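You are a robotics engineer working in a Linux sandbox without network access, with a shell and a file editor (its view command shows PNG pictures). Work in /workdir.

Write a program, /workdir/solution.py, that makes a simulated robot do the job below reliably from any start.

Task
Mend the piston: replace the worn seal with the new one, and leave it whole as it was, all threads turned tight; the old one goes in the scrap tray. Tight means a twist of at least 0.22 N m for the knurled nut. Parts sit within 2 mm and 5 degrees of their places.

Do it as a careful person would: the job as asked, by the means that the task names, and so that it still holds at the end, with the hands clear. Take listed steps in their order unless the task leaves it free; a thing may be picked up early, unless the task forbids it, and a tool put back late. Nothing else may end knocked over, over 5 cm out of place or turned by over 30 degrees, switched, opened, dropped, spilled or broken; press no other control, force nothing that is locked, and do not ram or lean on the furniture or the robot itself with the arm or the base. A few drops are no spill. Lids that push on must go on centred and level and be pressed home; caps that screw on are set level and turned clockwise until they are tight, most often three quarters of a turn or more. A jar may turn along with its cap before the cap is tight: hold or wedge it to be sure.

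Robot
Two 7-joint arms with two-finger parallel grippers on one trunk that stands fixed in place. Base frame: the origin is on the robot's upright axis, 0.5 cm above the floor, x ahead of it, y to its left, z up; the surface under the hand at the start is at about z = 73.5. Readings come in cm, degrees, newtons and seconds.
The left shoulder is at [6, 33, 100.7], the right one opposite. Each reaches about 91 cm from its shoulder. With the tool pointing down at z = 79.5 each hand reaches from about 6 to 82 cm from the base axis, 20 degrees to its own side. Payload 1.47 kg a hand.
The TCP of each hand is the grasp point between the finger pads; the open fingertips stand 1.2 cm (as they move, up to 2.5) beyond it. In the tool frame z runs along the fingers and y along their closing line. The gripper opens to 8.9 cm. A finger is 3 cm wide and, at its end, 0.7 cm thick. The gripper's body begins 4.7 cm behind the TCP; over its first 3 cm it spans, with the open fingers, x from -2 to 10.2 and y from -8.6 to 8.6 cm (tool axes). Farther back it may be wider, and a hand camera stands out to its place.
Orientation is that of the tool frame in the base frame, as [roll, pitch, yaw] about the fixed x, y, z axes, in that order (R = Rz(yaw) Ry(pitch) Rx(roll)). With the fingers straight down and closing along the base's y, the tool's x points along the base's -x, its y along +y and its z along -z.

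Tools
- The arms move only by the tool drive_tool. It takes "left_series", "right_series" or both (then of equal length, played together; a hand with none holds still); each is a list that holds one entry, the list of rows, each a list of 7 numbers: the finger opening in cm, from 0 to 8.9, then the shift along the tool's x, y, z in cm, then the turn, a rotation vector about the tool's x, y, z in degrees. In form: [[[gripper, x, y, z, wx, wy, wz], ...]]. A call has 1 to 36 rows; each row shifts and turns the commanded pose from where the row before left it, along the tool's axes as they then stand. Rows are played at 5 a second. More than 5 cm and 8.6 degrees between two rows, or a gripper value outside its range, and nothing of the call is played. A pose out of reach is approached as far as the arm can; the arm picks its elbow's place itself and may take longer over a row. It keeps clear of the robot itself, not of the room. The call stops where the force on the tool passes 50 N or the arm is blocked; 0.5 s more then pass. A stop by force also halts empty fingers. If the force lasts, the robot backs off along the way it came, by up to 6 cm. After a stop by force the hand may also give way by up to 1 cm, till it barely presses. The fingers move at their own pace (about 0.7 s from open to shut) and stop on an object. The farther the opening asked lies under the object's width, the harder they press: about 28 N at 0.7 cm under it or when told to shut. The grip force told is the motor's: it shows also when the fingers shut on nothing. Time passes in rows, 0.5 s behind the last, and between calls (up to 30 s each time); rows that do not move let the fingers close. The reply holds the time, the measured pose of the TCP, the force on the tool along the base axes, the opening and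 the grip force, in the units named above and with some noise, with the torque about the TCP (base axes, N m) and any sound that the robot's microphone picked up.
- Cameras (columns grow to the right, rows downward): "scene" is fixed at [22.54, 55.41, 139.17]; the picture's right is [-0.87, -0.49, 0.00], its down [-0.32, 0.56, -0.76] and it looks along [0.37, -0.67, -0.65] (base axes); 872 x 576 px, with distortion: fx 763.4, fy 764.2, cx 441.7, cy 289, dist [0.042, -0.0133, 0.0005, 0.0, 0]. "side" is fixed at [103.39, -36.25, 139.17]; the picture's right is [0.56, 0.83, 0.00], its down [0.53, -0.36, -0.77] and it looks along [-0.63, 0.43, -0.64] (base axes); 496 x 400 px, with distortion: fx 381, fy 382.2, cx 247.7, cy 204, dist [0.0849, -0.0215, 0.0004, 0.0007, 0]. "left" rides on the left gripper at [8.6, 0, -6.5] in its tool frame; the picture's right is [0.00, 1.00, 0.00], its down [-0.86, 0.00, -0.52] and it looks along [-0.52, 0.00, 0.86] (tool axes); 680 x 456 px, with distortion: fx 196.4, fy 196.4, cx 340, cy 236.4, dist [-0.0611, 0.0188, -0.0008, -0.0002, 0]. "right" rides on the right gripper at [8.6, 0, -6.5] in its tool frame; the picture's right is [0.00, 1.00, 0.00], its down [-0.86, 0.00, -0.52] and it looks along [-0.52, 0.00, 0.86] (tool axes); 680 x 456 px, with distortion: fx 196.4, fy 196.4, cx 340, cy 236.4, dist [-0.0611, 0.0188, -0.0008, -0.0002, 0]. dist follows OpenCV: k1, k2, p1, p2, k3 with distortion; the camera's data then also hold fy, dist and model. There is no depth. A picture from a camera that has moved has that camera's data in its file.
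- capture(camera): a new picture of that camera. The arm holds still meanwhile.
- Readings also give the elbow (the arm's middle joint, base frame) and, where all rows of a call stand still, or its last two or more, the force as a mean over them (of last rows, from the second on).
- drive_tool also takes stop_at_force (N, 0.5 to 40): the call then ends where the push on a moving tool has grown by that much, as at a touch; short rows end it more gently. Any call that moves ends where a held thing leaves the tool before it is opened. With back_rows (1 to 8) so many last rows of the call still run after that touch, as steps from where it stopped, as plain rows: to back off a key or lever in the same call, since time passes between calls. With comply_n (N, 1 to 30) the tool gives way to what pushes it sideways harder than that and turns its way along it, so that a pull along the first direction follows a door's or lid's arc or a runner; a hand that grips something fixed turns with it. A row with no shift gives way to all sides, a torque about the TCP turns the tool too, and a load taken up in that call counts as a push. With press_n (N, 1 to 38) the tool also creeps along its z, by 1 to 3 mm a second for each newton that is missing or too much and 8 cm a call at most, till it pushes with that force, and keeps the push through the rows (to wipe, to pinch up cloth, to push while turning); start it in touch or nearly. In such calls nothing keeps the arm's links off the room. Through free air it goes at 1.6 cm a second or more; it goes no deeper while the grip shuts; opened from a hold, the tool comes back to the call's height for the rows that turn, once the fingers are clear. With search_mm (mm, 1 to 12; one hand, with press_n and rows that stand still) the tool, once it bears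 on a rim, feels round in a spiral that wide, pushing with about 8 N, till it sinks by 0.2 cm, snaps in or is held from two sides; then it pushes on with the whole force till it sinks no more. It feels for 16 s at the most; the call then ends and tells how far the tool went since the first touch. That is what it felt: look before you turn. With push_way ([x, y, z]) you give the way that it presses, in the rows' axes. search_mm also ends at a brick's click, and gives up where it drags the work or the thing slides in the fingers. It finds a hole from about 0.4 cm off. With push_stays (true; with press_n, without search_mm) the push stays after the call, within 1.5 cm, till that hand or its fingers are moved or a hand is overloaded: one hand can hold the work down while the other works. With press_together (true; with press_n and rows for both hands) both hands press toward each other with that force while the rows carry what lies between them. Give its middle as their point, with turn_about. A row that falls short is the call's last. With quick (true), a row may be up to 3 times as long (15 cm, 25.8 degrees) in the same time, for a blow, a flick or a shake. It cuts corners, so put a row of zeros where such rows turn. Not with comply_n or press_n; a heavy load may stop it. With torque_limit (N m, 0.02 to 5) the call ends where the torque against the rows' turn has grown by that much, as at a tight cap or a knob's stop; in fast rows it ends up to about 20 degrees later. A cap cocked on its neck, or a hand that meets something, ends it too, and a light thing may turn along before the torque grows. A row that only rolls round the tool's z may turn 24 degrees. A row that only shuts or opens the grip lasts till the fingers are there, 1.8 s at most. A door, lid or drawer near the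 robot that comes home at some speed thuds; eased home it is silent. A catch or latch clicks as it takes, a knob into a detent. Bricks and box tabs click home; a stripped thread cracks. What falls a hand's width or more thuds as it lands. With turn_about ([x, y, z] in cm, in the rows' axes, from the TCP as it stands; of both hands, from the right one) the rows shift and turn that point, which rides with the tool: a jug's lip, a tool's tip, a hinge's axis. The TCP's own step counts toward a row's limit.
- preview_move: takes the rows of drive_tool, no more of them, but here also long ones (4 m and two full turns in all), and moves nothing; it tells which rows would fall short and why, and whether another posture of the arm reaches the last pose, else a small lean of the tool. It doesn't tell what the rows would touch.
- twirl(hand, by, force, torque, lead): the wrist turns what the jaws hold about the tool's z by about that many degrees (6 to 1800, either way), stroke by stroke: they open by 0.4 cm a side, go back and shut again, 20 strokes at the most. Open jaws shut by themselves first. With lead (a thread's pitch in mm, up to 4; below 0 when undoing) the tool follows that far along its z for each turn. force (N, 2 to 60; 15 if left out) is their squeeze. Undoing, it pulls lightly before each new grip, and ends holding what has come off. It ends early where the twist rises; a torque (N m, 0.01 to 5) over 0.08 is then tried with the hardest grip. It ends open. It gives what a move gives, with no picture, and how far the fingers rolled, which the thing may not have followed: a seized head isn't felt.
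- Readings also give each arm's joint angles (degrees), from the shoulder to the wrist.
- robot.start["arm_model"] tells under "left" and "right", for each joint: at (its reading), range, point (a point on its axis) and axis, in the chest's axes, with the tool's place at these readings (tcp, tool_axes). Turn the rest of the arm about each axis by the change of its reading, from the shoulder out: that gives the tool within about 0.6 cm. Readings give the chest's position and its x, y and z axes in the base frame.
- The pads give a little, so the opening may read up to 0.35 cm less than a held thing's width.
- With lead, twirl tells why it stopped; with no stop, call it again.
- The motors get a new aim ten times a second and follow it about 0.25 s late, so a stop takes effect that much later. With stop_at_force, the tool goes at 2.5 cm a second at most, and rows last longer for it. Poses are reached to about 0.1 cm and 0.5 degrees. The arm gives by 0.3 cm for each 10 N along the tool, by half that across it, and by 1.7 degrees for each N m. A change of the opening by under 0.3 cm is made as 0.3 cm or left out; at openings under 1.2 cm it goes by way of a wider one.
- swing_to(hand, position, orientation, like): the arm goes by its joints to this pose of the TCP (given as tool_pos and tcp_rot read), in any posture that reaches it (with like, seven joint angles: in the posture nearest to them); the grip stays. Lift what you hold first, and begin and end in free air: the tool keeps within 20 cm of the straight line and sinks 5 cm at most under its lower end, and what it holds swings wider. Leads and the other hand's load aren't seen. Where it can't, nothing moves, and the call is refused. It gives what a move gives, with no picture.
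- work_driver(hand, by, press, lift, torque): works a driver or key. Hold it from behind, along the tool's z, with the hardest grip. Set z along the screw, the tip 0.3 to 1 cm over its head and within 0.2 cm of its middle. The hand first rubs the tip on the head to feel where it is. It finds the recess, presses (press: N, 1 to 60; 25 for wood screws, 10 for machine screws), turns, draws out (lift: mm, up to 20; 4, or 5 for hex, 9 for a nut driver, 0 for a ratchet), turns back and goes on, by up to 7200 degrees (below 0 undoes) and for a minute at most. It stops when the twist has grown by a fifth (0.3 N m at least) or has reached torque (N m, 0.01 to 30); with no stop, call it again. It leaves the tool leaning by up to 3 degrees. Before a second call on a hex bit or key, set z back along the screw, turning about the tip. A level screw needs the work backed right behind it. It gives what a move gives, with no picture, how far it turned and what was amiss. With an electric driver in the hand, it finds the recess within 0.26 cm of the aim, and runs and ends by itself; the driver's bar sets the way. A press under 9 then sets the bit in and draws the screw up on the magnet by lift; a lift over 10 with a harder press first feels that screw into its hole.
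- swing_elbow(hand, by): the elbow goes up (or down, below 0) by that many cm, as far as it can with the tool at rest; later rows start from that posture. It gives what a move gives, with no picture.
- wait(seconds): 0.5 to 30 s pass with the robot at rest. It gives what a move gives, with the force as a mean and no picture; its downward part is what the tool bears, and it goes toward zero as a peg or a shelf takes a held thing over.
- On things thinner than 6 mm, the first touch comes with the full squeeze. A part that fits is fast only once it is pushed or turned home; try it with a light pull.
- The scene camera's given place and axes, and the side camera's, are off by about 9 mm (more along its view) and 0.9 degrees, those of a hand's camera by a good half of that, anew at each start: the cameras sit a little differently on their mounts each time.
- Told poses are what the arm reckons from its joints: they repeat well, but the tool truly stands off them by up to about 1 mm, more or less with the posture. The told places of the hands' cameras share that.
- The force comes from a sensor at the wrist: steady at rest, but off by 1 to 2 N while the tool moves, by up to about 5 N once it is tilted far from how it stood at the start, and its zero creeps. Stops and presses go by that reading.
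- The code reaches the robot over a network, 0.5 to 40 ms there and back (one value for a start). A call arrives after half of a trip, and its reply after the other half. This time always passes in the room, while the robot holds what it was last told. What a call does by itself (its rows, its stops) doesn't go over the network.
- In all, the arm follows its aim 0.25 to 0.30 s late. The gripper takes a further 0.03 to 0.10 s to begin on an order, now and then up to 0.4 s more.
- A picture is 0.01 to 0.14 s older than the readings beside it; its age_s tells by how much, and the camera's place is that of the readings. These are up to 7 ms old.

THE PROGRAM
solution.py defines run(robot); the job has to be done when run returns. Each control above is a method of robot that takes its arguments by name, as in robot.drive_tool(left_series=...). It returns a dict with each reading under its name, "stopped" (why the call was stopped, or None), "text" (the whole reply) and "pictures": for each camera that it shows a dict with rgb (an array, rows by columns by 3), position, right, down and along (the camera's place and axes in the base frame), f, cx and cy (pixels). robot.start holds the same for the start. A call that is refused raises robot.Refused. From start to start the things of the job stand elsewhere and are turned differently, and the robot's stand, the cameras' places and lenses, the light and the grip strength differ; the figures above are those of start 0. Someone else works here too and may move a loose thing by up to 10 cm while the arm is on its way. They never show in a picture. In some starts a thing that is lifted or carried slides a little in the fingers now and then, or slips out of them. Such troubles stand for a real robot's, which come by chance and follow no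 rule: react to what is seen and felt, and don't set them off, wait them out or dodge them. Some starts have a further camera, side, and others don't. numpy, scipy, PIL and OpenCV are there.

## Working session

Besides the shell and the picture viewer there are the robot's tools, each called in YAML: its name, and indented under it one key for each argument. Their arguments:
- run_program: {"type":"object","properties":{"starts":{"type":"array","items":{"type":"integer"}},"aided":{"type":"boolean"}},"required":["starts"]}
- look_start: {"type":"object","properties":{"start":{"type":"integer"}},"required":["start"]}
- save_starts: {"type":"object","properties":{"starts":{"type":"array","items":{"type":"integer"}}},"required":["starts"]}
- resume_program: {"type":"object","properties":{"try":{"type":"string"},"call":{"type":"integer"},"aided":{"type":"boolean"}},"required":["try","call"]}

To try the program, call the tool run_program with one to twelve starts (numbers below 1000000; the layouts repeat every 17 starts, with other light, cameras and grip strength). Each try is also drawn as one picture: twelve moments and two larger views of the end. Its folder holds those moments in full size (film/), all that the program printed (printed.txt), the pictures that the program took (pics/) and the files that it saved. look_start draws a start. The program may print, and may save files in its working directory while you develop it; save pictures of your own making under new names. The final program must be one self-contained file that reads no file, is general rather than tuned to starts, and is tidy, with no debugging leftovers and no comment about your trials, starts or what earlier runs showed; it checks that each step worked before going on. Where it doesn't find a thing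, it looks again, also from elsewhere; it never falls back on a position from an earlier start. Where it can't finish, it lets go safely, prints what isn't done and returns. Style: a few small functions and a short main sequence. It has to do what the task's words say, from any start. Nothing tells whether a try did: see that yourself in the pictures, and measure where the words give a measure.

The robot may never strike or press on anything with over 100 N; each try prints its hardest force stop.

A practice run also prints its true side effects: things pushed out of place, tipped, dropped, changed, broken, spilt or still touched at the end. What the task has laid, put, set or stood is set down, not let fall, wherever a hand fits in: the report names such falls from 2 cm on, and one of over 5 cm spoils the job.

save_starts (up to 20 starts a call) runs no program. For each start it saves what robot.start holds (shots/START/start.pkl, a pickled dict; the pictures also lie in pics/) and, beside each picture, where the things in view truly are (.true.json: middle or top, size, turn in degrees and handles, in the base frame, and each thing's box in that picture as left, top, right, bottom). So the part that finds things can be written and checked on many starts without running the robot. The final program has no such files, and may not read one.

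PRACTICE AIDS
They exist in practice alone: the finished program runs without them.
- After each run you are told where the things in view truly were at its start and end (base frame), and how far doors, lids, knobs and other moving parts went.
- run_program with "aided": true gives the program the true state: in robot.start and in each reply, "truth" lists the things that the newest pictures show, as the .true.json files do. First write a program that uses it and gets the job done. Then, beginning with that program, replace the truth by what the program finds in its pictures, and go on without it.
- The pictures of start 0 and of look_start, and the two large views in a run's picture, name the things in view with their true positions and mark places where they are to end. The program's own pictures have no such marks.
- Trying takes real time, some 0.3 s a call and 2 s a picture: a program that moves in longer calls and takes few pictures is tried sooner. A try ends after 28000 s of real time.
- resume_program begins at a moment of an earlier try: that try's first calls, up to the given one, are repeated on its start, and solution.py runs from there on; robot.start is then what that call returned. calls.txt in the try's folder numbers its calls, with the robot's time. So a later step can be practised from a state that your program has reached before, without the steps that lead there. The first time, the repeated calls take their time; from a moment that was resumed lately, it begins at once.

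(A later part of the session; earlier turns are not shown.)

```bash
cd /workdir && cat dev/motion.py
```

```text
def fingertips(opening):
    """How far the fingertips stand beyond the TCP; they swing forward as the jaws close."""
    return np.sqrt(5.5 ** 2 - (opening / 2 - 0.9) ** 2) - 3.0


def pointing_down(yaw):
    return Rotation.from_euler("xyz", [180, 0, 180 + yaw], degrees=True)


class Arm:
    """One arm, always pointing down. Its yaw is the way that its camera looks."""

    def __init__(self, robot, side):
        self.robot, self.side, self.sign = robot, side, 1 if side == "left" else -1
        self.shoulder = np.add(robot.start["chest position"], robot.start["arm_model"][side]["point"][0])
        self.camera, self.calibrated = Camera(), False
        self.jaws, self.held, self.hold = 8.8, None, None
        self.read(robot.start)

    def read(self, reply):
        keys = "tool_pos", "tcp_rot", "force", "wrist_torque", "width", "joint angles"
        self.pos, angles, self.force, self.torque, self.width, joints = (
            np.array(reply[f"{self.side}_{key}"]) for key in keys)
        self.rot = Rotation.from_euler("xyz", angles, degrees=True)
        self.yaw, self.wrist, self.stopped = angles[2] - 180, joints[6], reply["stopped"] or ""
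        if self.lost():
            raise Trouble(f"the {self.held.name} is not in the fingers")

    def lost(self):
        return self.held is not None and self.width < self.held.width - 1.2

    def drive(self, rows, **options):
        series = [[[float(value) for value in (self.jaws, *row)] for row in rows]]
        self.read(self.robot.drive_tool(**{f"{self.side}_series": series}, **options))

    def twirl(self, **options):
        """Turn the nut till the robot gives a reason to stop; returns that reason."""
        for _ in range(4):
            self.read(self.robot.twirl(hand=self.side, **options))
            if self.stopped:
                break
        return self.stopped

    def look(self):
        return View(self.robot.capture(camera=self.side)["pictures"][self.side], self.camera)

    def set_jaws(self, opening, held=None):
        self.jaws, self.held = opening, held
        self.drive(np.zeros((3, 6)))

    def distance(self, place):
        return apart(place, self.shoulder)

    def bearing(self, place):
        return np.degrees(np.arctan2(*(place[:2] - self.shoulder[:2])[::-1]))

    def yaws(self, place):
        """The yaws that the wrist allows at this place, the handiest first."""
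        twists = np.arange(35, 311, 5)
        handiest = max(35, -self.sign * self.bearing(place))
        return self.bearing(place) + self.sign * twists[np.argsort(abs(twists - handiest))]

    def turn_to(self, target, yaw):
        """The turn to this yaw at the target, the way round that stays inside the wrist's range."""
        turn = (yaw - self.yaw + 180) % 360 - 180
        wrist = self.wrist + self.sign * (turn - self.bearing(target) + self.bearing(self.pos))
        return turn - 360 * self.sign * np.sign(wrist) * (abs(wrist) > 180)

    def glide(self, target, yaw=None, step=4.0, **options):
        """One straight move; given a yaw, the tool also turns to it and is set upright."""
        turn = 0 if yaw is None else self.turn_to(target, yaw)
        count = int(max(np.linalg.norm(target - self.pos) / step, abs(turn) / 7.5)) + 1
        turns = [self.rot if yaw is None or i == 0 else pointing_down(self.yaw + turn * i / count)
                 for i in range(min(count, 34) + 1)]
        rows = [[*a.inv().apply(target - self.pos) / count, *(a.inv() * b).as_rotvec(degrees=True)]
                for a, b in zip(turns, turns[1:])]
        self.drive(rows + [np.zeros(6)] * 2, **options)

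    def move(self, target, yaw=None, within=0.25, **options):
        """Move through free air and make sure that the hand got there."""
        for _ in range(4):
            self.glide(target, yaw, **options)
            turned = yaw is None or abs((yaw - self.yaw + 180) % 360 - 180) < 3
            if turned and np.linalg.norm(target - self.pos) < within:
                return
        if np.linalg.norm(target - self.pos) > within + 0.3:
            raise Trouble(f"the {self.side} hand does not get to {target.round(1)}")

    def nudge(self, rise, free):
        """A small step up or down that yields to sideways force; returns the push (a pull is below 0)."""
        shift = at_height(0.025 * (self.force - free), rise)
        self.drive([[*self.rot.inv().apply(shift) / 2, 0, 0, 0]] * 2)
        return self.force[2] - free[2]

    def descend(self, target, step=0.25):
        """Go down to the target, or till the tool bears on something; tells whether it does."""
        free = self.force
        for _ in range(8):
            self.glide(target, step=step, stop_at_force=3)
            if self.stopped and self.nudge(-0.2, free) > 1.8:
                return True
            if self.pos[2] < target[2] + 0.15:
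                return False
        return True

    def push(self, force, lowest, free):
        """Push down step by step till this force or this height is reached."""
        for _ in range(30):
            if self.pos[2] < lowest or self.nudge(-0.25, free) > force:
                return

    def pull(self, clear):
        """Pull up step by step, never hard enough to lift the piston; tells whether the load came free."""
        free = self.force
        for _ in range(30):
            pull = -self.nudge(0.25, free)
            if pull > PULL_LIMIT or (pull < 2 and self.pos[2] > clear):
                break
        return pull < 2

    def wiggle(self, radius):
        """Circle under a light push, so that the held part finds what it goes over."""
        radii = np.r_[np.linspace(0, 1, 9), np.ones(12), np.linspace(0.8, 0, 4)] * radius
        path = np.diff(heading(45 * np.arange(25)) * radii[:, None], axis=0)
        self.drive(np.c_[path, np.zeros((24, 3))], press_n=3)

    def grip(self, part, place, aim):
        """Lower the open jaws at the aim and shut them on the part, whose underside is at the place."""
        target = aim + UP * (0.2 + fingertips(part.width))
        if self.descend(target, step=0.5) and self.pos[2] > target[2] + 0.4:
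            raise Trouble(f"the fingers do not get round the {part.name}")
        self.hold = self.rot.inv().apply(place - self.pos) * [1, 0, 1]
        self.set_jaws(part.width - 1.7, held=part)
        if self.width > part.width + 0.5:
            self.set_jaws(part.width + 2.2)
            raise Trouble(f"the jaws met something wider than the {part.name}")

    def tcp_for(self, place):
        """Where the TCP must be for the held part's underside to be at this place."""
        return place - self.rot.apply(self.hold)


class Bench:
    """The two arms, and where the things are."""

    def __init__(self, robot):
        self.arms = [Arm(robot, "left"), Arm(robot, "right")]
        self.table, self.table_felt, self.table_tint = TABLE_GUESS, False, None
        self.piston = self.scrap = None
        self.places = {}
        self.on_piston = {NUT, PLATE, RING, WORN}
        self.attempt, self.troubles = 0, (Trouble, robot.Refused)

    def above(self, place, height):
        return at_height(place, self.table + height)

    def rise(self):
        arm = self.arm
        if arm.pos[2] < self.table + TRAVEL - 0.7:
            arm.move(self.above(arm.pos, TRAVEL), within=0.6, step=0.5, stop_at_force=15)

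    def travel(self, place, yaw=None, within=0.25):
        arm = self.arm
        if arm.distance(place) > REACH:
            raise Trouble(f"{place[:2].round(1)} is out of reach")
        self.rise()
        arm.move(self.above(place, TRAVEL), arm.yaws(place)[0] if yaw is None else yaw, within)

    def park(self):
        """Take the working arm out of the way, into an easy posture."""
        arm = self.arm
        self.rise()
        arm.move(at_height(arm.pos - 5 * heading(arm.bearing(arm.pos)), max(arm.pos[2], self.table + 23)), within=2)
        arm.read(arm.robot.swing_to(hand=arm.side, position=[36, 33 * arm.sign, float(self.table + 32)],
                                    orientation=[180, 0, 180 + 40 * arm.sign], like=[0, -15, 0, 110, 0, 85, -140]))

    def choose_arm(self, place, goal):
        """Go on with the arm that reaches the place and, if it can be, the goal too."""
        def strain(arm):
            stretch = max(arm.distance(place), arm.distance(goal), 66)
            return arm.distance(place) > REACH, stretch - (arm is self.arm) / 10

        best = min(self.arms, key=strain)
        if best is not self.arm:
            self.park()
            self.arm = best
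        if not best.calibrated:
            self.calibrate()

    def peek(self, place, height=TRAVEL, yaw=None):
        """A view from above the place, or from as near to it as the arm gets."""
        arm = self.arm
        excess = max(0, arm.distance(place) - REACH + 0.5 + 0.45 * (height - TRAVEL))
        self.rise()
        arm.move(self.above(place, height) - excess * heading(arm.bearing(place)),
                 arm.yaws(place)[0] if yaw is None else yaw, within=1)
        return arm.look()

    def search(self, name, spot, near=None):
        """Look for a thing where it was, then from other places."""
        lookouts = [np.array([x, y * self.arm.sign]) for x, y in ((58, 8), (50, -12), (54, 28), (38, 0), (66, 0))]
        first = [] if near is None else [(near, TRAVEL, 12)]
        for place, height, radius in first + [(p, OVERVIEW, 34) for p in lookouts]:
            sight = spot(self.peek(place, height), self.above(place, 0), radius)
            if sight:
                return sight
        raise Trouble(f"the {name} is nowhere to be seen")

    def visit(self, name, spot, near):
        """Find a thing and end above it, having seen it from there."""
        for _ in range(4):
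            sight = self.search(name, spot, near)
            if apart(sight.pose, near) < 2 and self.arm.pos[2] < self.table + TRAVEL + 2:
                break
            near = sight.pose
        return sight

    def visit_piston(self):
        self.piston = self.visit("piston", spot_piston, self.piston).pose

    def visit_scrap_tray(self):
        self.scrap = self.visit("scrap tray", spot_scrap_tray, self.scrap).pose

    def calibrate(self):
        """Learn the hand camera's mounting error and its white from views of the piston's label."""
        arm, camera = self.arm, self.arm.camera
        pose = self.piston = self.search("piston", spot_piston, self.piston).pose
        label = pose[:3] + LABEL_OFFSET * heading(pose[3])
        sights = []
        for ahead, aside, height, twist in ((2, 0, TRAVEL, 140), (9, -7, OVERVIEW, 70), (9, 7, TRAVEL, 35), (1, 0, TRAVEL, 30)):
            yaw = arm.bearing(label) + arm.sign * twist
            place = label + (8.6 - ahead) * heading(yaw) + aside * heading(yaw + 90 * arm.sign)
            sights.append(spot_piston(self.peek(place, height, yaw), self.above(pose, 0), 3))
        camera.traces = [sight.trace for sight in sights if sight]
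        if len(camera.traces) < 3 or fit_mount(camera, pose, self.table + BASE_TOP) < 0.8:
            camera.mount = np.zeros(6)
            raise Trouble("the views of the piston do not agree")
        sight = self.visit("piston", spot_piston, pose)
        self.piston, view = sight.pose, sight.trace[0]
        points, normals = label_outline(self.piston, view)
        camera.white = camera.white * np.median(view.colours((points - 0.4 * normals)[None])[0], axis=0)
        points, tints = view.plan(self.above(self.piston, 0), 12, 0.25)
        self.table_tint = np.median(tints[abs(apart(points, self.piston) - 10) < 0.7], axis=0)
        arm.calibrated = True

    def feel_top(self, part, force=0):
        """Touch the part on the piston, and push it on with up to this force; gives its height over its seat."""
        arm = self.arm
        arm.jaws = 1.6 if part is NUT else 3.5
        self.visit_piston()
        self.travel(self.piston)
        home = self.above(self.piston, part.seat + part.height + fingertips(arm.jaws))
        free = arm.force
        if arm.descend(home - UP * (0.8 if self.table_felt else 3), step=0.3) and force:
            arm.push(force, home[2] + 0.15, free)
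        return arm.pos[2] - home[2]

    def gripping_pose(self, place):
        """Where and at which yaw to grip a lying part so that the hand stays clear of the piston."""
        away = (place - at_height(self.piston, place[2])) / apart(place, self.piston)
        place = place + away * np.clip(5.2 - apart(place, self.piston), 0, 1.2)
        yaws = np.roll(self.arm.yaws(place), -12 * (self.attempt // 2))
        to_piston = self.piston[:3] - place
        ahead, aside = heading(yaws) @ to_piston, heading(yaws + 90) @ to_piston
        gaps = np.max([ahead - 2, -ahead - 11, abs(aside) - 9], axis=0) - STACK_RADIUS
        return place, yaws[np.minimum(gaps, 2).argmax()]

    def find(self, part):
        """Measure where a lying part is, from high and from near; ends just above it with open jaws."""
        arm, spot = self.arm, partial(spot_part, part)
        arm.jaws = part.width + 2.2
        far = self.visit(part.name, spot, self.places[part])
        self.places[part] = far.pose
        place, yaw = self.gripping_pose(far.pose)
        self.travel(place, yaw)
        if arm.descend(self.above(place, 7.5), step=0.5):
            raise Trouble(f"something is in the way above the {part.name}")
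        near = spot(arm.look(), self.above(far.pose, 0), 1.5)
        if not near or apart(near.pose, far.pose) > 1.2:
            raise Trouble(f"the {part.name} is not where it was seen")
        self.places[part] = solve(lambda p: misfit(part_outline(part), p, [far.trace, near.trace]), near.pose)
        return self.places[part]

    def free_spot(self):
        """A bare place on the table near the piston, if possible one that both arms reach."""
        for back, height in ((12, TRAVEL + 5), (8, OVERVIEW)):
            view = self.peek(self.piston[:3] - [back, 0, 0], height)
            points, room = bare_table(view, self.above(self.piston, 0), self.table_tint)
            for part, place in self.places.items():
                if part not in self.on_piston and part is not self.arm.held:
                    room = np.minimum(room, apart(points, place) - part.width / 2)
            distance = apart(points, self.piston)
            usable = (room > 5.3) & (distance > 13.5) & (self.arm.distance(points) < 67) & (points[..., 0] > 25)
            cost = distance + 2 * (7 - room).clip(0) + 2 * (points[..., 0] - self.piston[0] + 5).clip(0)
            cost += sum((arm.distance(points) - 65).clip(0) for arm in self.arms) * 2
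            if usable.any():
                return points[usable][cost[usable].argmin()]
        raise Trouble("there is no bare place on the table")


def survey(bench, part):
    """Find the things, and feel the table's true height by the top of this part on the piston."""
    for bench.arm in bench.arms:
        bench.park()
    bench.piston = bench.search("piston", spot_piston).pose
    bench.choose_arm(bench.piston, bench.piston)
    lift = bench.feel_top(part)
    if abs(lift) > 2.5:
        raise Trouble("the top of the piston was not felt")
    bench.table, bench.table_felt = bench.table + lift, True
    fit_mount(bench.arm.camera, bench.piston, bench.table + BASE_TOP)
    bench.scrap = bench.search("scrap tray", spot_scrap_tray).pose
    bench.places[SEAL] = bench.search(SEAL.name, partial(spot_part, SEAL)).pose


def take_off(bench, part):
    """Grip the part on the piston and work it loose, if it is felt there."""
    arm = bench.arm
    lift = bench.feel_top(part)
    arm.move(arm.pos + UP, within=0.6)
    place = bench.above(bench.piston, part.seat + lift)
    if lift < -0.5:
        bench.places.setdefault(part, place)
        return
    bench.places[part] = place
    arm.set_jaws(part.width + 2.2)
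    arm.grip(part, place, place)
    if part is NUT:
        loose = "off its thread" in arm.twirl(by=-1800, force=40, lead=-PITCH_MM)
    else:
        loose = part in (PLATE, RING) or arm.pull(arm.tcp_for(bench.above(place, HUB_TOP - 1))[2])
    if not loose:
        arm.set_jaws(part.width + 1.4)
        raise Trouble(f"the {part.name} does not come off")


def take(bench, part, goal):
    """Lift the part from the piston or from wherever it lies, by an arm that suits the goal."""
    if part in bench.on_piston:
        bench.choose_arm(bench.piston, goal)
        take_off(bench, part)
    if not bench.arm.held:
        bench.choose_arm(bench.places[part], goal)
        place = bench.find(part)
        bench.arm.grip(part, place, bench.gripping_pose(place)[0])
    bench.on_piston.discard(part)
    bench.rise()


def set_down(bench, place):
    """Lower the held part till it rests at the place, and let go."""
    arm, part = bench.arm, bench.arm.held
    bench.travel(*bench.gripping_pose(place))
    rest = arm.tcp_for(place)
    if arm.descend(rest + 1.8 * UP, step=0.5) or not arm.descend(rest - UP):
        raise Trouble(f"the {part.name} does not come to rest where it should")
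    bench.places[part] = place
    arm.set_jaws(part.width + 1.0)
    bench.rise()


def put_aside(bench, part):
    bench.choose_arm(bench.piston, bench.piston)
    spot = bench.free_spot()
    take(bench, part, spot)
    set_down(bench, spot)


def lies_in_scrap_tray(bench, part):
    bench.visit_scrap_tray()
    bench.places[part] = bench.search(part.name, partial(spot_part, part), bench.scrap).pose
    return apart(bench.places[part], bench.scrap) < 5


def scrap(bench, part):
    """Lay the part in the scrap tray, handing it over by way of the table if the tray is too far."""
    if bench.attempt > 2 and part not in bench.on_piston and lies_in_scrap_tray(bench, part):
        return
    take(bench, part, bench.scrap)
    if bench.arm.distance(bench.scrap) > REACH:
        set_down(bench, bench.free_spot())
        take(bench, part, bench.scrap)
    bench.visit_scrap_tray()
    set_down(bench, bench.scrap)
    if not lies_in_scrap_tray(bench, part):
        raise Trouble(f"the {part.name} is not in the scrap tray")


def slip_on(bench, part):
    """Lower the held part over the hub or the stud as far as it goes."""
    arm = bench.arm
    bench.visit_piston()
    rim = arm.tcp_for(bench.above(bench.piston, STUD_TOP if part in (NUT, PLATE) else HUB_TOP))
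    home = arm.tcp_for(bench.above(bench.piston, part.seat))
    bench.travel(home)
    free = arm.force
    if not (arm.descend(rim + UP, step=0.5) or arm.descend(home - 0.6 * UP)):
        raise Trouble(f"the {part.name} does not meet the piston")
    first_touch = arm.pos[2]
    if first_touch > home[2] + 0.25:
        arm.wiggle(0.25 + 0.04 * bench.attempt)
        arm.push(23 if part is SEAL else 2, home[2] - 0.4, free)
    if part in (RING, PLATE) and arm.pos[2] > max(rim[2] - 0.2, first_touch - 0.5):
        raise Trouble(f"the {part.name} does not go on")


def tighten(arm):
    """Run the held nut down its thread, and turn on till the wrist reads the twist that is aimed at."""
    arm.twirl(by=1800, force=30, lead=PITCH_MM, torque=TWIST_NEEDED + 0.04)
    arm.set_jaws(NUT.width + 1.8)
    arm.drive([[0, 0, 0, 0, 0, -15]] * 3)
    arm.set_jaws(0, held=NUT)
    twists = [0, 0]
    while len(twists) < 14 and np.mean(twists[-2:]) < TWIST_AIM:
        arm.drive([[0, 0, 0, 0, 0, 1.25]] * 2)
        twists.append(arm.torque[2])
    return np.mean(twists[-2:]) > TWIST_NEEDED


def refit(bench, part):
    """Put the part on the piston, and make sure that it is home."""
    take(bench, part, bench.piston)
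    askew = bench.places[part][2] > bench.table + TRAY_FLOOR + 0.35 or abs(bench.arm.hold[0]) > 0.3
    if askew or bench.arm.distance(bench.piston) > REACH:
        set_down(bench, bench.free_spot())
        take(bench, part, bench.piston)
    slip_on(bench, part)
    bench.on_piston.add(part)
    tight = part is not NUT or tighten(bench.arm)
    bench.arm.set_jaws(part.width + 1.4)
    bench.rise()
    if abs(bench.feel_top(part, force={SEAL: 36, NUT: 0}.get(part, 8))) > 0.25 or not tight:
        raise Trouble(f"the {part.name} is not home")


def empty_hand(bench):
    """Set down what is still held, or else note where it was lost; then draw back."""
    arm, part = bench.arm, bench.arm.held
    if arm.lost():
        if apart(arm.pos, bench.piston) < 12:
            bench.on_piston.add(part)
        bench.places[part] = arm.pos
        arm.set_jaws(part.width + 1.4)
    elif part:
        bench.on_piston.discard(part)
        set_down(bench, bench.free_spot())
    bench.rise()


def insist(bench, step, part):
    """Do a step, afresh after any trouble; tells whether it worked."""
    for bench.attempt in range(7):
        try:
            empty_hand(bench)
            step(bench, part)
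            return True
        except bench.troubles as trouble:
            print(f"Trouble: {trouble}.")
    return False


def withdraw(bench):
    """Let go of anything still held, once it rests on something, and take the hand away."""
    arm = bench.arm
    with suppress(*bench.troubles):
        empty_hand(bench)
    with suppress(*bench.troubles):
        if arm.held:
            arm.held = None
            arm.descend(bench.above(arm.pos, 2), step=0.5)
            arm.set_jaws(7)
        bench.park()


def run(robot):
    bench = Bench(robot)
    steps = [(survey, NUT), (put_aside, NUT), (put_aside, PLATE), (put_aside, RING), (scrap, WORN),
             (refit, SEAL), (refit, RING), (refit, PLATE), (refit, NUT)]
    while steps and insist(bench, *steps[0]):
        steps.pop(0)
    withdraw(bench)
    left = ", ".join(f"{step.__name__.replace('_', ' ')} the {part.name}" for step, part in steps)
    print(f"Not done: {left}." if steps else "The piston is mended.")
```

```bash
cd /workdir && cat dev/dbg.py dev/inj.py dev/sum.py dev/ld.py dev/mont.py; ls runs
```

```text
# ---- development wrapper ----
import pickle, sys, builtins, traceback
np.set_printoptions(precision=2, suppress=True, linewidth=200)
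_f = open('trace.txt', 'w'); _LOG = []; _T = {}; _B = []
def _log(*a): builtins.print(*a, file=_f, flush=True)
def print(*a): _log('!!', *a); builtins.print(*a)
def _where():
    return '/'.join(f.name for f in traceback.extract_stack() if f.filename == _where.__code__.co_filename and f.name[0] not in '_<' and f.name not in ('run', 'insist', 'drive', 'glide'))
class _Spy:
    def __init__(s, r): s._r = r; s.start = r.start; s.Refused = r.Refused; s.n = 0; s.last = r.start; s._truth(r.start)
    def _truth(s, r):
        t = r.get('truth', [])
        if isinstance(t, dict): t = t['things']
        d = {o['name']: (o['centre'], o['yaw'], o['tilt']) for o in t if 'centre' in o}
        ch = {k: v for k, v in d.items() if _T.get(k) != v}; _T.update(d)
        if ch: _log('     ', ch)
    def __getattr__(s, name):
        def _call(**k):
            if '_hook' in globals(): _hook(s, name, k, _where())
            r = getattr(s._r, name)(**k); s.n += 1
            if name == 'capture':
                h = k['camera']; p = dict(r['pictures'][h]); p['rgb'] = cv2.imencode('.png', p['rgb'])[1]; s._truth(r)
                _LOG.append(dict(n=s.n, tag=_where(), h=h, pic=p, truth=dict(_T), cam=(_B[0].arm.camera.mount.copy(), _B[0].arm.camera.white.copy()), table=_B[0].table,
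                                 read={q: v for q, v in s.last.items() if q not in ('pictures', 'truth', 'text')}))
                return r
            h = k.get('hand') or ('left' if 'left_series' in k else 'right'); s.last = r
            extra = [x[:150] for x in r['text'].split('\n') if not x.startswith(('left_', 'right_', 'chest', 't:', 'truth', 'stopped')) and 'joints allow' not in x]
            st = (r['stopped'] or '').replace("the force on the tool changed by as much as was asked; the commanded pose now lies on the row's line, as far along as the tool got", 'touch').replace('stopped in ', '')
            _log(s.n, r['t'], _where(), h[0], r[h + '_tool_pos'], r[h + '_tcp_rot'], 'F', r[h + '_force'], 'Tz', r[h + '_wrist_torque'][2], 'w', r[h + '_width'], 'gf', r[h + '_grip_force'], 'j7', r[h + '_joint angles'][6], st, *extra)
            return r
        return _call
def _wrap(name, show):
    f = globals()[name]
    def _g(*a, **k):
        r = f(*a, **k); _log('   >', name, show(a, r)); return r
    globals()[name] = _g
_sight = lambda a, r: (a[0].name if isinstance(a[0], Part) else '', r and (r.pose, round(float(r.agreement), 2)))
for _n in ('spot_piston', 'spot_part', 'spot_scrap_tray'): _wrap(_n, _sight)
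_wrap('fit_mount', lambda a, r: (a[0].mount, r))
_TN = lambda p: 'seal' if p is SEAL else p.name
_gr = Arm.grip
def _grip(s, part, place, aim):
    _gr(s, part, place, aim); _log('   > grip', (part.name, 'hold', s.hold, 'err', place + UP * part.height / 2 - _T[_TN(part)][0] if _TN(part) in _T else None))
Arm.grip = _grip
_wrap('match_part', lambda a, r: (a[1].name, round(float(r[0]), 2)))
_wrap('match_piston', lambda a, r: round(float(r[0]), 2))
_ft = Bench.feel_top
def _feel(s, part, *a, **k):
    r = _ft(s, part, *a, **k); _log('   > feel_top', part.name, round(r, 2), 'axis err', s.piston[:2] - _T['filler piston'][0][:2] if _T else None); return r
Bench.feel_top = _feel
_bi = Bench.__init__
def _init(s, r): _B.append(s); _bi(s, r)
Bench.__init__ = _init
_run = run
def run(robot):
    try: _run(_Spy(robot))
    finally: pickle.dump(_LOG, open('log.pkl', 'wb'))


# ---- fault injection: the test itself opens the fingers somewhere on the way ----
_done = set()
def _hook(spy, name, k, where):
    b = _B[0]; a = b.arm
    if not hasattr(_hook, 'rng'):
        _hook.rng = np.random.default_rng(int(abs(spy.start['left_tool_pos'][0] * 1000 + spy.start['right_tool_pos'][1] * 100)))
        _hook.plan = {(p.name, str(_hook.rng.choice(['put_aside', 'refit']))) for p in (NUT, PLATE, RING)} | {(WORN.name, 'scrap'), (SEAL.name, 'refit')}
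    if not a.held or name != 'drive_tool' or not ('set_down/travel/move' in where or 'peek/move' in where): return
    key = (a.held.name, where.split('/')[0])
    if key in _done or key not in _hook.plan: return
    _done.add(key); rng = _hook.rng
    ang = {'scrap': 90, 'put_aside': 180, 'refit': 180}[key[1]] + 90 * (a.held is SEAL) + rng.uniform(-40, 40)
    r = rng.choice(_RADII) * rng.uniform(.8, 1.2)
    _log('!! INJECT', key, round(r, 1), round(ang))
    p = b.piston[:3] + r * heading(ang)
    if a.distance(p) > REACH: return
    b.travel(p)
    part, j = a.held, a.jaws
    a.set_jaws(part.width + 1.2); a.drive(np.zeros((6, 6))); v = a.look(); _log('!! fell to', _T[_TN(part)], round(apart(np.array(_T[_TN(part)][0]), b.piston), 1))
    a.set_jaws(j, held=part)
import sys,re,numpy as np
np.set_printoptions(precision=2,suppress=True,linewidth=200)
from numpy import array
for d in sys.argv[1:]:
    T=open(d+'/trace.txt').read().split('\n')
    g=[eval(l.split('grip ',1)[1]) for l in T if '> grip' in l]
    f=[l.split('feel_top ')[1] for l in T if '> feel_top' in l]
    lifts=[float(re.search(r' (-?[\d.]+) axis',x)[1]) for x in f]
    ax=[np.abs(np.array(x.split('[')[1][:-1].split(),float)).max() for x in f if '[' in x]
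    F=lambda key:[eval(l.split(' F ')[1].split(' Tz')[0])[2] for l in T if key in l]
    pull=F('pull/nudge'); push=F('slip_on/push/nudge')
    print(d[5:],'lifts',np.array(lifts[1:]),'ax',max(ax,default=0),'pull',min(pull,default=0),'push',np.median(push[2:12]).round(1) if len(push)>2 else 0,'wig',sum('/wiggle' in l for l in T))
    if g and g[0][4] is not None: print('    err',*[np.array([np.linalg.norm(x[4][:2]),x[4][2]]) for x in g[4:]])
    for l in T:
        if (l.startswith('!!') and 'done' not in l and 'mended' not in l) or 'reach' in l or 'left the tool' in l or 'blocked' in l: print('    ',l[:300])
import pickle,cv2,numpy as np,sys
sys.path.insert(0,'/workdir/dev')
from mont import mont
np.set_printoptions(precision=3,suppress=True,linewidth=200)
def load(d):
    L=pickle.load(open(f'/workdir/runs/{d}/log.pkl','rb'))
    for e in L:
        if 'pic' in e: e['pic']['rgb']=cv2.imdecode(e['pic']['rgb'],1)
    return L
def bgr(e,t=None):
    im=e['pic']['rgb'][:,:,::-1].copy(); cv2.putText(im,t or e['tag'],(5,20),0,0.6,(0,255,255),2); return im
import sys,cv2,numpy as np
def mont(files,out,cols=3,crop=None,sc=1.0):
    ims=[]
    for f in files:
        im=cv2.imread(f) if isinstance(f,str) else f
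        if crop: im=im[crop[1]:crop[3],crop[0]:crop[2]]
        im=cv2.resize(im,None,fx=sc,fy=sc,interpolation=cv2.INTER_CUBIC if sc>1 else cv2.INTER_AREA)
        if isinstance(f,str): cv2.putText(im,f.split('/')[-1][:-4],(5,20),0,0.6,(0,255,255),1)
        ims.append(im)
    H=max(i.shape[0] for i in ims);W=max(i.shape[1] for i in ims)
    ims=[cv2.copyMakeBorder(i,0,H-i.shape[0],0,W-i.shape[1],0) for i in ims]
    while len(ims)%cols: ims.append(ims[0]*0)
    cv2.imwrite(out,np.vstack([np.hstack(ims[i:i+cols]) for i in range(0,len(ims),cols)]))
if __name__=='__main__':
    mont(sys.argv[1:],'tmp/a.png')
002_start0
003_start0
004_start0
005_start0
006_start0
007_start1
007_start2
007_start3
007_start5
008_start2
009_start10
009_start11
009_start12
009_start4
009_start6
009_start7
009_start8
009_start9
010_start13
011_start12
011_start14
011_start15
011_start16
011_start19
011_start22
011_start28
011_start35
012_start16
013_start16
014_start16
015_start17
015_start20
015_start23
015_start25
```

```bash
cd /workdir && cat dev/vision.py dev/motion.py dev/dbg.py > solution.py && for s in 17 20 23 25; do echo == $s; grep -n '^!!' runs/015_start$s/trace.txt | cut -c1-170 | head -30; done
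```

```text
== 17
82:!! INJECT ('end plate', 'put_aside') 0.1 154
86:!! fell to ([55.8, 4.9, 84.2], -83.0, 0) 0.1
88:!! Trouble: the end plate is not in the fingers.
175:!! INJECT ('worn seal', 'scrap') 7.0 100
180:!! fell to ([54.7, 11.8, 76.7], -75.0, 18) 6.9
182:!! Trouble: the worn seal is not in the fingers.
203:!! Trouble: the worn seal is not where it was seen.
226:!! Trouble: the worn seal is not where it was seen.
248:!! Trouble: the worn seal is not where it was seen.
270:!! Trouble: the worn seal is not where it was seen.
292:!! Trouble: the worn seal is not where it was seen.
314:!! Trouble: the worn seal is not where it was seen.
318:!! Not done: scrap the worn seal, refit the new seal, refit the guide ring, refit the end plate, refit the knurled nut.
== 20
103:!! INJECT ('guide ring', 'put_aside') 2.9 165
108:!! fell to ([43.6, 7.4, 75.6], -85.0, 0) 17.0
110:!! Trouble: the guide ring is not in the fingers.
139:!! Trouble: the fingers do not get round the guide ring.
215:!! INJECT ('worn seal', 'scrap') 4.6 88
220:!! fell to ([60.2, 10.9, 76.5], 72.0, 157) 8.6
222:!! Trouble: the worn seal is not in the fingers.
250:!! Trouble: the fingers do not get round the worn seal.
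273:!! Trouble: the fingers do not get round the worn seal.
294:!! Trouble: the worn seal is not where it was seen.
317:!! Trouble: the fingers do not get round the worn seal.
338:!! Trouble: the worn seal is not where it was seen.
359:!! Trouble: the worn seal is not where it was seen.
363:!! Not done: scrap the worn seal, refit the new seal, refit the guide ring, refit the end plate, refit the knurled nut.
== 23
61:!! INJECT ('knurled nut', 'put_aside') 2.7 196
66:!! fell to ([56.4, 1.2, 77.4], -143.0, 180) 4.2
68:!! Trouble: the knurled nut is not in the fingers.
95:!! Trouble: the knurled nut is not where it was seen.
117:!! Trouble: the knurled nut is not where it was seen.
139:!! Trouble: the knurled nut is not where it was seen.
161:!! Trouble: the knurled nut is not where it was seen.
183:!! Trouble: the knurled nut is not where it was seen.
205:!! Trouble: the knurled nut is not where it was seen.
209:!! Not done: put aside the knurled nut, put aside the end plate, put aside the guide ring, scrap the worn seal, refit the new seal, refit the guide ring, refit the en
== 25
61:!! INJECT ('knurled nut', 'put_aside') 6.7 171
65:!! fell to ([55.8, 5.9, 86.5], -81.0, 0) 0.0
67:!! Trouble: the knurled nut is not in the fingers.
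118:!! INJECT ('end plate', 'put_aside') 0.1 182
122:!! fell to ([55.8, 5.9, 85.1], -81.0, 0) 0.0
124:!! Trouble: the end plate is not in the fingers.
160:!! INJECT ('guide ring', 'put_aside') 0.9 182
164:!! fell to ([55.8, 5.9, 84.0], -81.0, 0) 0.0
166:!! Trouble: the guide ring is not in the fingers.
232:!! INJECT ('worn seal', 'scrap') 5.8 51
236:!! fell to ([55.8, 5.9, 82.8], -81.0, 0) 0.0
238:!! Trouble: the worn seal is not in the fingers.
295:!! INJECT ('new seal', 'refit') 4.7 307
299:!! fell to ([58.9, -21.7, 75.4], -94.0, 0) 27.8
301:!! Trouble: the new seal is not in the fingers.
321:!! Trouble: [68.3 -0. ] is out of reach.
335:!! Trouble: [68.4 -0. ] is out of reach.
349:!! Trouble: [68.4 -0. ] is out of reach.
363:!! Trouble: [68.3  0. ] is out of reach.
377:!! Trouble: [68.3  0. ] is out of reach.
391:!! Trouble: [68.4  0. ] is out of reach.
394:!! Not done: refit the new seal, refit the guide ring, refit the end plate, refit the knurled nut.
```

run_program:
  starts: [17,20,23,25]
  aided: true

```text
start 17: the program ran to its end; ended at 661 s after 251 calls; force stops 0; side effects: none; picture: runs/016_start17/film.png
truly, at the start (base frame, cm): filler piston middle [55.8, 4.9, 79.4], turned -83.0 degrees; seal middle [58.2, -18.9, 74.5], turned -94.0 degrees; guide ring middle [55.8, 4.9, 83.1], turned -83.0 degrees; end plate middle [55.8, 4.9, 84.2], turned -83.0 degrees; knurled nut middle [55.8, 4.9, 85.6], turned -83.0 degrees; worn seal middle [55.8, 4.9, 81.9], turned -83.0 degrees; scrap tray top [54.3, 19.8, 73.9], turned -83.0 degrees; service tray middle [58.2, -18.9, 74.1], turned -94.0 degrees; scrap tray middle [54.3, 19.8, 75.0], turned -83.0 degrees
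truly, at the end (base frame, cm): filler piston middle [55.8, 4.9, 79.4], turned -83.0 degrees; seal middle [55.8, 4.9, 81.9], turned -73.0 degrees; guide ring middle [55.8, 4.9, 83.1], turned -84.0 degrees; end plate middle [55.8, 4.9, 84.2], turned -85.0 degrees; knurled nut middle [55.8, 4.9, 85.6], turned -119.0 degrees; worn seal middle [54.3, 19.4, 74.5], turned -69.0 degrees; scrap tray top [54.3, 19.8, 73.9], turned -83.0 degrees; scrap tray middle [54.3, 19.8, 75.0], turned -83.0 degrees; service tray middle [58.2, -18.9, 74.1], turned -94.0 degrees
The piston is mended.

start 20: the program ran to its end; ended at 662 s after 253 calls; force stops 0; side effects: none; picture: runs/016_start20/film.png
truly, at the start (base frame, cm): filler piston middle [59.8, 2.2, 80.9], turned -84.0 degrees; seal middle [54.6, -23.5, 76.0], turned -73.0 degrees; guide ring middle [59.8, 2.2, 84.6], turned -84.0 degrees; end plate middle [59.8, 2.2, 85.7], turned -84.0 degrees; knurled nut middle [59.8, 2.2, 87.1], turned -84.0 degrees; worn seal middle [59.8, 2.2, 83.4], turned -84.0 degrees; scrap tray top [61.0, 21.0, 75.4], turned -88.0 degrees; service tray middle [54.6, -23.5, 75.6], turned -73.0 degrees; scrap tray middle [61.0, 21.0, 76.5], turned -88.0 degrees
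truly, at the end (base frame, cm): filler piston middle [59.8, 2.2, 80.9], turned -83.0 degrees; seal middle [59.8, 2.2, 83.4], turned -51.0 degrees; guide ring middle [59.8, 2.2, 84.6], turned -86.0 degrees; end plate middle [59.8, 2.2, 85.7], turned -87.0 degrees; knurled nut middle [59.8, 2.2, 87.1], turned -117.0 degrees; worn seal middle [60.7, 20.8, 76.0], turned -66.0 degrees; scrap tray top [61.0, 21.0, 75.4], turned -88.0 degrees; service tray middle [54.6, -23.5, 75.6], turned -73.0 degrees; scrap tray middle [61.0, 21.0, 76.5], turned -88.0 degrees
The piston is mended.

start 23: the program ran to its end; ended at 664 s after 255 calls; force stops 0; side effects: none; picture: runs/016_start23/film.png
truly, at the start (base frame, cm): filler piston middle [60.6, 0.6, 80.6], turned -88.0 degrees; seal middle [44.8, -21.6, 75.7], turned -93.0 degrees; guide ring middle [60.6, 0.6, 84.3], turned -88.0 degrees; end plate middle [60.6, 0.6, 85.4], turned -88.0 degrees; knurled nut middle [60.6, 0.6, 86.8], turned -88.0 degrees; worn seal middle [60.6, 0.6, 83.1], turned -88.0 degrees; scrap tray top [56.7, 20.5, 75.1], turned -131.0 degrees; scrap tray middle [56.7, 20.5, 76.2], turned -131.0 degrees; service tray middle [44.8, -21.6, 75.3], turned -93.0 degrees
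truly, at the end (base frame, cm): filler piston middle [60.6, 0.6, 80.6], turned -88.0 degrees; seal middle [60.6, 0.7, 83.1], turned -78.0 degrees; guide ring middle [60.6, 0.6, 84.3], turned -89.0 degrees; end plate middle [60.6, 0.6, 85.3], turned -89.0 degrees; knurled nut middle [60.6, 0.6, 86.7], turned -131.0 degrees; worn seal middle [56.3, 20.3, 75.7], turned -72.0 degrees; scrap tray top [56.7, 20.5, 75.1], turned -131.0 degrees; service tray middle [44.8, -21.7, 75.3], turned -93.0 degrees; scrap tray middle [56.7, 20.5, 76.2], turned -131.0 degrees
Trouble: the knurled nut is not where it was seen.
The piston is mended.

start 25: the program ran to its end; ended at 706 s after 277 calls; force stops 0; side effects: none; picture: runs/016_start25/film.png
truly, at the start (base frame, cm): filler piston middle [55.8, 5.9, 80.4], turned -81.0 degrees; seal middle [58.9, -21.7, 75.4], turned -94.0 degrees; guide ring middle [55.8, 5.9, 84.0], turned -81.0 degrees; end plate middle [55.8, 5.9, 85.1], turned -81.0 degrees; knurled nut middle [55.8, 5.9, 86.5], turned -81.0 degrees; worn seal middle [55.8, 5.9, 82.8], turned -81.0 degrees; scrap tray top [56.0, 23.9, 74.8], turned -71.0 degrees; scrap tray middle [56.0, 23.9, 75.9], turned -71.0 degrees; service tray middle [58.9, -21.7, 75.0], turned -94.0 degrees
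truly, at the end (base frame, cm): filler piston middle [55.8, 5.9, 80.4], turned -81.0 degrees; seal middle [55.9, 5.9, 82.8], turned -54.0 degrees; guide ring middle [55.8, 5.9, 84.0], turned -81.0 degrees; end plate middle [55.8, 5.9, 85.1], turned -81.0 degrees; knurled nut middle [55.8, 5.9, 86.5], turned -113.0 degrees; worn seal middle [56.1, 24.0, 75.4], turned -63.0 degrees; scrap tray top [56.0, 23.8, 74.8], turned -71.0 degrees; scrap tray middle [56.0, 23.8, 75.9], turned -71.0 degrees; service tray middle [58.9, -21.7, 75.0], turned -94.0 degrees
Trouble: the end plate is not in the fingers.
Trouble: the new seal is not where it was seen.
The piston is mended.
```

```bash
cd /workdir && python dev/sum.py runs/016_* ; for s in 17 20 23 25; do grep 'tighten' runs/016_start$s/trace.txt | sed 's/.*Tz \([-0-9.]*\).*/\1/' | tr '\n' ' '; echo; done; grep -B9 'not where it was seen' runs/016_start23/trace.txt runs/016_start25/trace.txt | cut -c1-260
```

```text
016_start17 lifts [-0.01  0.02  0.03 -0.01  0.02  0.05 -0.   -0.01] ax 0.09 pull -11.9 push 8.0 wig 2
    err [ 0.05 -0.  ] [0.03 0.06] [0.04 0.13] [0.01 0.06]
016_start20 lifts [ 0.03  0.03  0.05  0.06  0.03  0.02  0.03 -0.01] ax 0.1 pull -7.6 push 9.0 wig 2
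    err [ 0.06 -0.1 ] [0.04 0.05] [ 0.05 -0.01] [ 0.08 -0.06]
016_start23 lifts [ 0.02  0.03  0.05  0.07  0.06  0.02  0.03 -0.01] ax 0.07 pull -7.3 push 11.3 wig 2
    err [ 0.09 -0.11] [ 0.05 -0.03] [ 0.07 -0.08] [ 0.11 -0.07]
     !! Trouble: the knurled nut is not where it was seen.
016_start25 lifts [-0.02  0.02  0.02  0.02 -0.09  0.03  0.02  0.02 -0.02] ax 0.05 pull -14.7 push 13.0 wig 3
    err [ 0.01 -0.05] [0.01 0.07] [0.03 0.11] [0.03 0.08] [0.01 0.09]
     60 219.4 put_aside/take/rise/move r [55.89, 5.89, 89.42] [180.0, -0.1, 178.1] F [0.1, 0.0, 0.1] Tz 0.0 w 3.08 gf 0.0 j7 -127.8 row 5 (right hand): the held thing left the tool; the commanded pose is now the measured one
     !! Trouble: the end plate is not in the fingers.
     !! Trouble: the new seal is not where it was seen.
0.01 0.01 0.02 0.02 0.01 0.35 0.31 0.29 0.27 0.23 0.12 0.38 0.37 
0.01 0.01 0.01 0.02 0.03 0.4 0.25 0.32 0.27 0.25 0.16 0.25 0.35 0.38 0.41 
0.01 0.0 0.01 0.02 0.02 0.32 0.44 
0.0 -0.01 -0.01 0.0 -0.01 0.35 0.29 0.26 0.25 0.18 0.14 0.39 0.37 
runs/016_start23/trace.txt-   > match_part ('knurled nut', 1.34)
runs/016_start23/trace.txt-   > spot_part ('knurled nut', (array([47.08,  0.36, 74.72]), 0.9))
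runs/016_start23/trace.txt-217 493.7 refit/take/find/travel/move r [47.1, 0.33, 91.13] [179.9, 0.0, 178.9] F [-0.5, 0.1, 0.6] Tz 0.0 w 5.39 gf 0.0 j7 -138.1 
runs/016_start23/trace.txt-218 498.2 refit/take/find/descend r [47.06, 0.32, 82.1] [179.9, 0.0, 178.9] F [-0.3, -0.1, 0.7] Tz 0.01 w 5.39 gf 0.1 j7 -136.6 
runs/016_start23/trace.txt-      {'knurled nut': ([44.8, 9.4, 75.6], -86.0, 0)}
runs/016_start23/trace.txt-   > match_part ('knurled nut', 0.01)
runs/016_start23/trace.txt-   > match_part ('knurled nut', 0.02)
runs/016_start23/trace.txt-   > match_part ('knurled nut', 0.04)
runs/016_start23/trace.txt-   > spot_part ('knurled nut', None)
runs/016_start23/trace.txt:!! Trouble: the knurled nut is not where it was seen.
--
runs/016_start25/trace.txt-   > match_part ('new seal', 1.14)
runs/016_start25/trace.txt-   > spot_part ('new seal', (array([ 58.99, -21.71,  74.77]), 0.9))
runs/016_start25/trace.txt-148 374.5 refit/take/find/travel/move r [58.98, -21.76, 90.95] [-179.9, 0.1, 157.2] F [0.3, 0.2, 0.1] Tz 0.0 w 7.41 gf 0.1 j7 -149.0 
runs/016_start25/trace.txt-149 379.3 refit/take/find/descend r [59.01, -21.69, 82.07] [-179.9, 0.1, 157.2] F [0.4, 0.2, 0.5] Tz 0.01 w 7.41 gf 0.1 j7 -150.6 
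runs/016_start25/trace.txt-      {'seal': ([65.7, -28.3, 75.4], -86.0, 0)}
runs/016_start25/trace.txt-   > match_part ('new seal', 0.0)
runs/016_start25/trace.txt-   > match_part ('new seal', 0.0)
runs/016_start25/trace.txt-   > match_part ('new seal', 0.0)
runs/016_start25/trace.txt-   > spot_part ('new seal', None)
runs/016_start25/trace.txt:!! Trouble: the new seal is not where it was seen.
```

```bash
cd /workdir && for s in 17 20 23; do grep 'tighten' runs/016_start$s/trace.txt | cut -c1-330; echo; done; grep twirl runs/016_start17/trace.txt | head -3 | cut -c1-400
```

```text
229 595.8 refit/tighten/twirl r [55.78, 4.89, 87.54] [179.0, 0.1, -127.3] F [-0.2, -0.6, -0.3] Tz 0.01 w 5.08 gf 0.1 j7 155.3  fingers rolled: 1210.0 strokes: 7
230 631.8 refit/tighten/twirl r [55.75, 4.86, 87.49] [-179.2, 0.8, 21.6] F [-0.1, -0.3, -0.2] Tz 0.01 w 5.0 gf 0.1 j7 17.6 the twist at the wrist rose to the torque asked for fingers rolled: 241.0 strokes: 4
231 633.0 refit/tighten/set_jaws r [55.75, 4.86, 87.49] [-179.2, 0.8, 21.6] F [0.1, -0.4, -0.2] Tz 0.02 w 5.0 gf 0.1 j7 17.6 
232 634.1 refit/tighten r [55.68, 4.89, 87.46] [-178.8, 0.1, 66.8] F [-0.2, -0.3, -0.2] Tz 0.02 w 5.0 gf 0.2 j7 -24.5 
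233 635.5 refit/tighten/set_jaws r [55.77, 4.92, 87.5] [-178.8, 0.1, 66.7] F [-0.1, -0.6, 0.1] Tz 0.01 w 3.4 gf 27.6 j7 -24.5 
234 636.5 refit/tighten r [55.78, 4.95, 87.5] [-178.9, 0.0, 64.9] F [0.2, 0.1, 0.0] Tz 0.35 w 3.4 gf 28.0 j7 -22.8 
235 637.5 refit/tighten r [55.77, 4.91, 87.5] [-178.9, 0.1, 61.9] F [-0.1, -0.7, 0.1] Tz 0.31 w 3.4 gf 27.8 j7 -20.0 
236 638.4 refit/tighten r [55.78, 4.95, 87.5] [-179.0, 0.0, 59.7] F [0.6, 0.0, -0.2] Tz 0.29 w 3.4 gf 28.1 j7 -17.9 
237 639.4 refit/tighten r [55.76, 4.9, 87.5] [-179.0, 0.1, 57.2] F [0.0, -1.0, 0.1] Tz 0.27 w 3.37 gf 28.0 j7 -15.6 
238 640.3 refit/tighten r [55.78, 4.93, 87.5] [-179.1, 0.4, 54.6] F [0.8, 0.5, -0.1] Tz 0.23 w 3.37 gf 28.0 j7 -13.0 
239 641.3 refit/tighten r [55.75, 4.91, 87.5] [-179.2, 0.3, 51.6] F [0.4, -0.1, -0.5] Tz 0.12 w 3.32 gf 27.8 j7 -10.2 
240 642.3 refit/tighten r [55.76, 4.92, 87.5] [-179.2, 0.4, 49.8] F [0.5, -0.1, -0.1] Tz 0.38 w 3.28 gf 27.6 j7 -8.5 
241 643.2 refit/tighten r [55.77, 4.92, 87.5] [-179.2, 0.4, 47.4] F [0.3, -0.3, -0.1] Tz 0.37 w 3.28 gf 27.8 j7 -6.2 

229 595.1 refit/tighten/twirl r [59.8, 2.15, 88.91] [178.9, -0.2, -132.5] F [-0.4, 0.4, -0.5] Tz 0.01 w 5.05 gf 0.0 j7 156.2  fingers rolled: 1210.0 strokes: 7
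230 630.9 refit/tighten/twirl r [59.78, 2.13, 88.89] [-178.8, 0.9, 26.5] F [-0.3, 0.3, -0.5] Tz 0.01 w 5.0 gf 0.2 j7 8.3 the twist at the wrist rose to the torque asked for fingers rolled: 232.0 strokes: 4
231 632.0 refit/tighten/set_jaws r [59.78, 2.13, 88.89] [-178.8, 0.9, 26.5] F [-0.5, 0.3, -0.4] Tz 0.01 w 5.0 gf 0.0 j7 8.3 
232 633.2 refit/tighten r [59.82, 2.14, 88.93] [-178.6, -0.1, 71.6] F [-0.4, 0.2, -0.2] Tz 0.02 w 5.0 gf 0.1 j7 -33.8 
233 634.8 refit/tighten/set_jaws r [59.8, 2.14, 88.91] [-178.7, -0.1, 71.8] F [-0.4, 0.1, -0.3] Tz 0.03 w 3.4 gf 28.2 j7 -33.9 
234 635.7 refit/tighten r [59.8, 2.14, 88.9] [-178.7, -0.2, 69.6] F [-0.2, 0.3, -0.1] Tz 0.4 w 3.4 gf 27.8 j7 -31.8 
235 636.8 refit/tighten r [59.8, 2.14, 88.9] [-178.6, -0.1, 67.0] F [-0.7, -0.2, -0.3] Tz 0.25 w 3.4 gf 27.4 j7 -29.4 
236 637.8 refit/tighten r [59.79, 2.13, 88.9] [-178.8, -0.2, 64.8] F [-0.6, -0.2, -0.6] Tz 0.32 w 3.4 gf 28.0 j7 -27.4 
237 638.8 refit/tighten r [59.8, 2.15, 88.9] [-178.8, -0.1, 61.9] F [-0.8, -0.2, -0.5] Tz 0.27 w 3.4 gf 28.1 j7 -24.7 
238 639.7 refit/tighten r [59.81, 2.16, 88.9] [-178.9, 0.1, 59.6] F [-1.3, 0.0, -0.3] Tz 0.25 w 3.35 gf 27.5 j7 -22.4 
239 640.7 refit/tighten r [59.82, 2.18, 88.9] [-178.8, 0.4, 56.8] F [-1.5, -0.2, -0.6] Tz 0.16 w 3.35 gf 27.9 j7 -19.8 
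240 641.7 refit/tighten r [59.8, 2.14, 88.9] [-178.7, 0.3, 54.5] F [-0.7, 0.0, -0.5] Tz 0.25 w 3.32 gf 27.5 j7 -17.7 
241 642.6 refit/tighten r [59.76, 2.1, 88.91] [-178.9, 0.3, 52.3] F [-1.6, -0.6, -0.2] Tz 0.35 w 3.27 gf 27.9 j7 -15.6 
242 643.6 refit/tighten r [59.74, 2.07, 88.88] [-178.7, 0.3, 49.7] F [-1.9, -0.6, -0.5] Tz 0.38 w 3.27 gf 28.1 j7 -13.3 
243 644.6 refit/tighten r [59.74, 2.06, 88.88] [-178.8, 0.2, 47.3] F [-3.6, -2.0, 0.2] Tz 0.41 w 3.27 gf 28.1 j7 -11.1 

239 605.2 refit/tighten/twirl r [60.64, 0.67, 88.72] [-179.6, 0.1, -134.1] F [-0.5, 0.1, 0.1] Tz 0.01 w 5.08 gf 0.1 j7 157.2  fingers rolled: 1210.0 strokes: 7
240 641.1 refit/tighten/twirl r [60.56, 0.62, 88.57] [179.8, -0.2, 18.5] F [-0.5, 0.4, 0.3] Tz 0.0 w 5.08 gf 0.1 j7 15.4 the twist at the wrist rose to the torque asked for fingers rolled: 233.0 strokes: 4
241 642.2 refit/tighten/set_jaws r [60.56, 0.61, 88.57] [179.8, -0.2, 18.4] F [-0.4, 0.2, 0.4] Tz 0.01 w 5.08 gf 0.0 j7 15.4 
242 643.5 refit/tighten r [60.56, 0.65, 88.54] [179.8, -0.3, 63.3] F [-0.1, 0.3, 0.3] Tz 0.02 w 5.08 gf 0.1 j7 -26.5 
243 645.1 refit/tighten/set_jaws r [60.57, 0.6, 88.55] [179.8, -0.3, 63.3] F [-0.5, 0.3, 0.5] Tz 0.02 w 3.32 gf 28.3 j7 -26.5 
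244 646.0 refit/tighten r [60.57, 0.61, 88.55] [179.7, -0.3, 61.7] F [-0.2, 0.4, 0.0] Tz 0.32 w 3.32 gf 28.1 j7 -25.0 
245 647.0 refit/tighten r [60.57, 0.61, 88.55] [179.7, -0.3, 59.1] F [-0.5, 0.4, 0.3] Tz 0.44 w 3.32 gf 28.4 j7 -22.6 

40 115.7 put_aside/take/take_off/twirl r [55.7, 4.93, 87.72] [-179.5, 0.1, -157.8] F [-0.2, 0.0, -0.2] Tz 0.01 w 5.08 gf 0.0 j7 -153.5  fingers rolled: -740.0 strokes: 5
41 178.5 put_aside/take/take_off/twirl r [55.71, 4.88, 88.6] [-179.5, 0.2, -147.5] F [-0.2, -0.3, -0.6] Tz 0.0 w 3.4 gf 28.2 j7 -160.2 it has come off its thread and is still held fingers rolled: -730.0 strokes: 5
229 595.8 refit/tighten/twirl r [55.78, 4.89, 87.54] [179.0, 0.1, -127.3] F [-0.2, -0.6, -0.3] Tz 0.01 w 5.08 gf 0.1 j7 155.3  fingers rolled: 1210.0 strokes: 7
```

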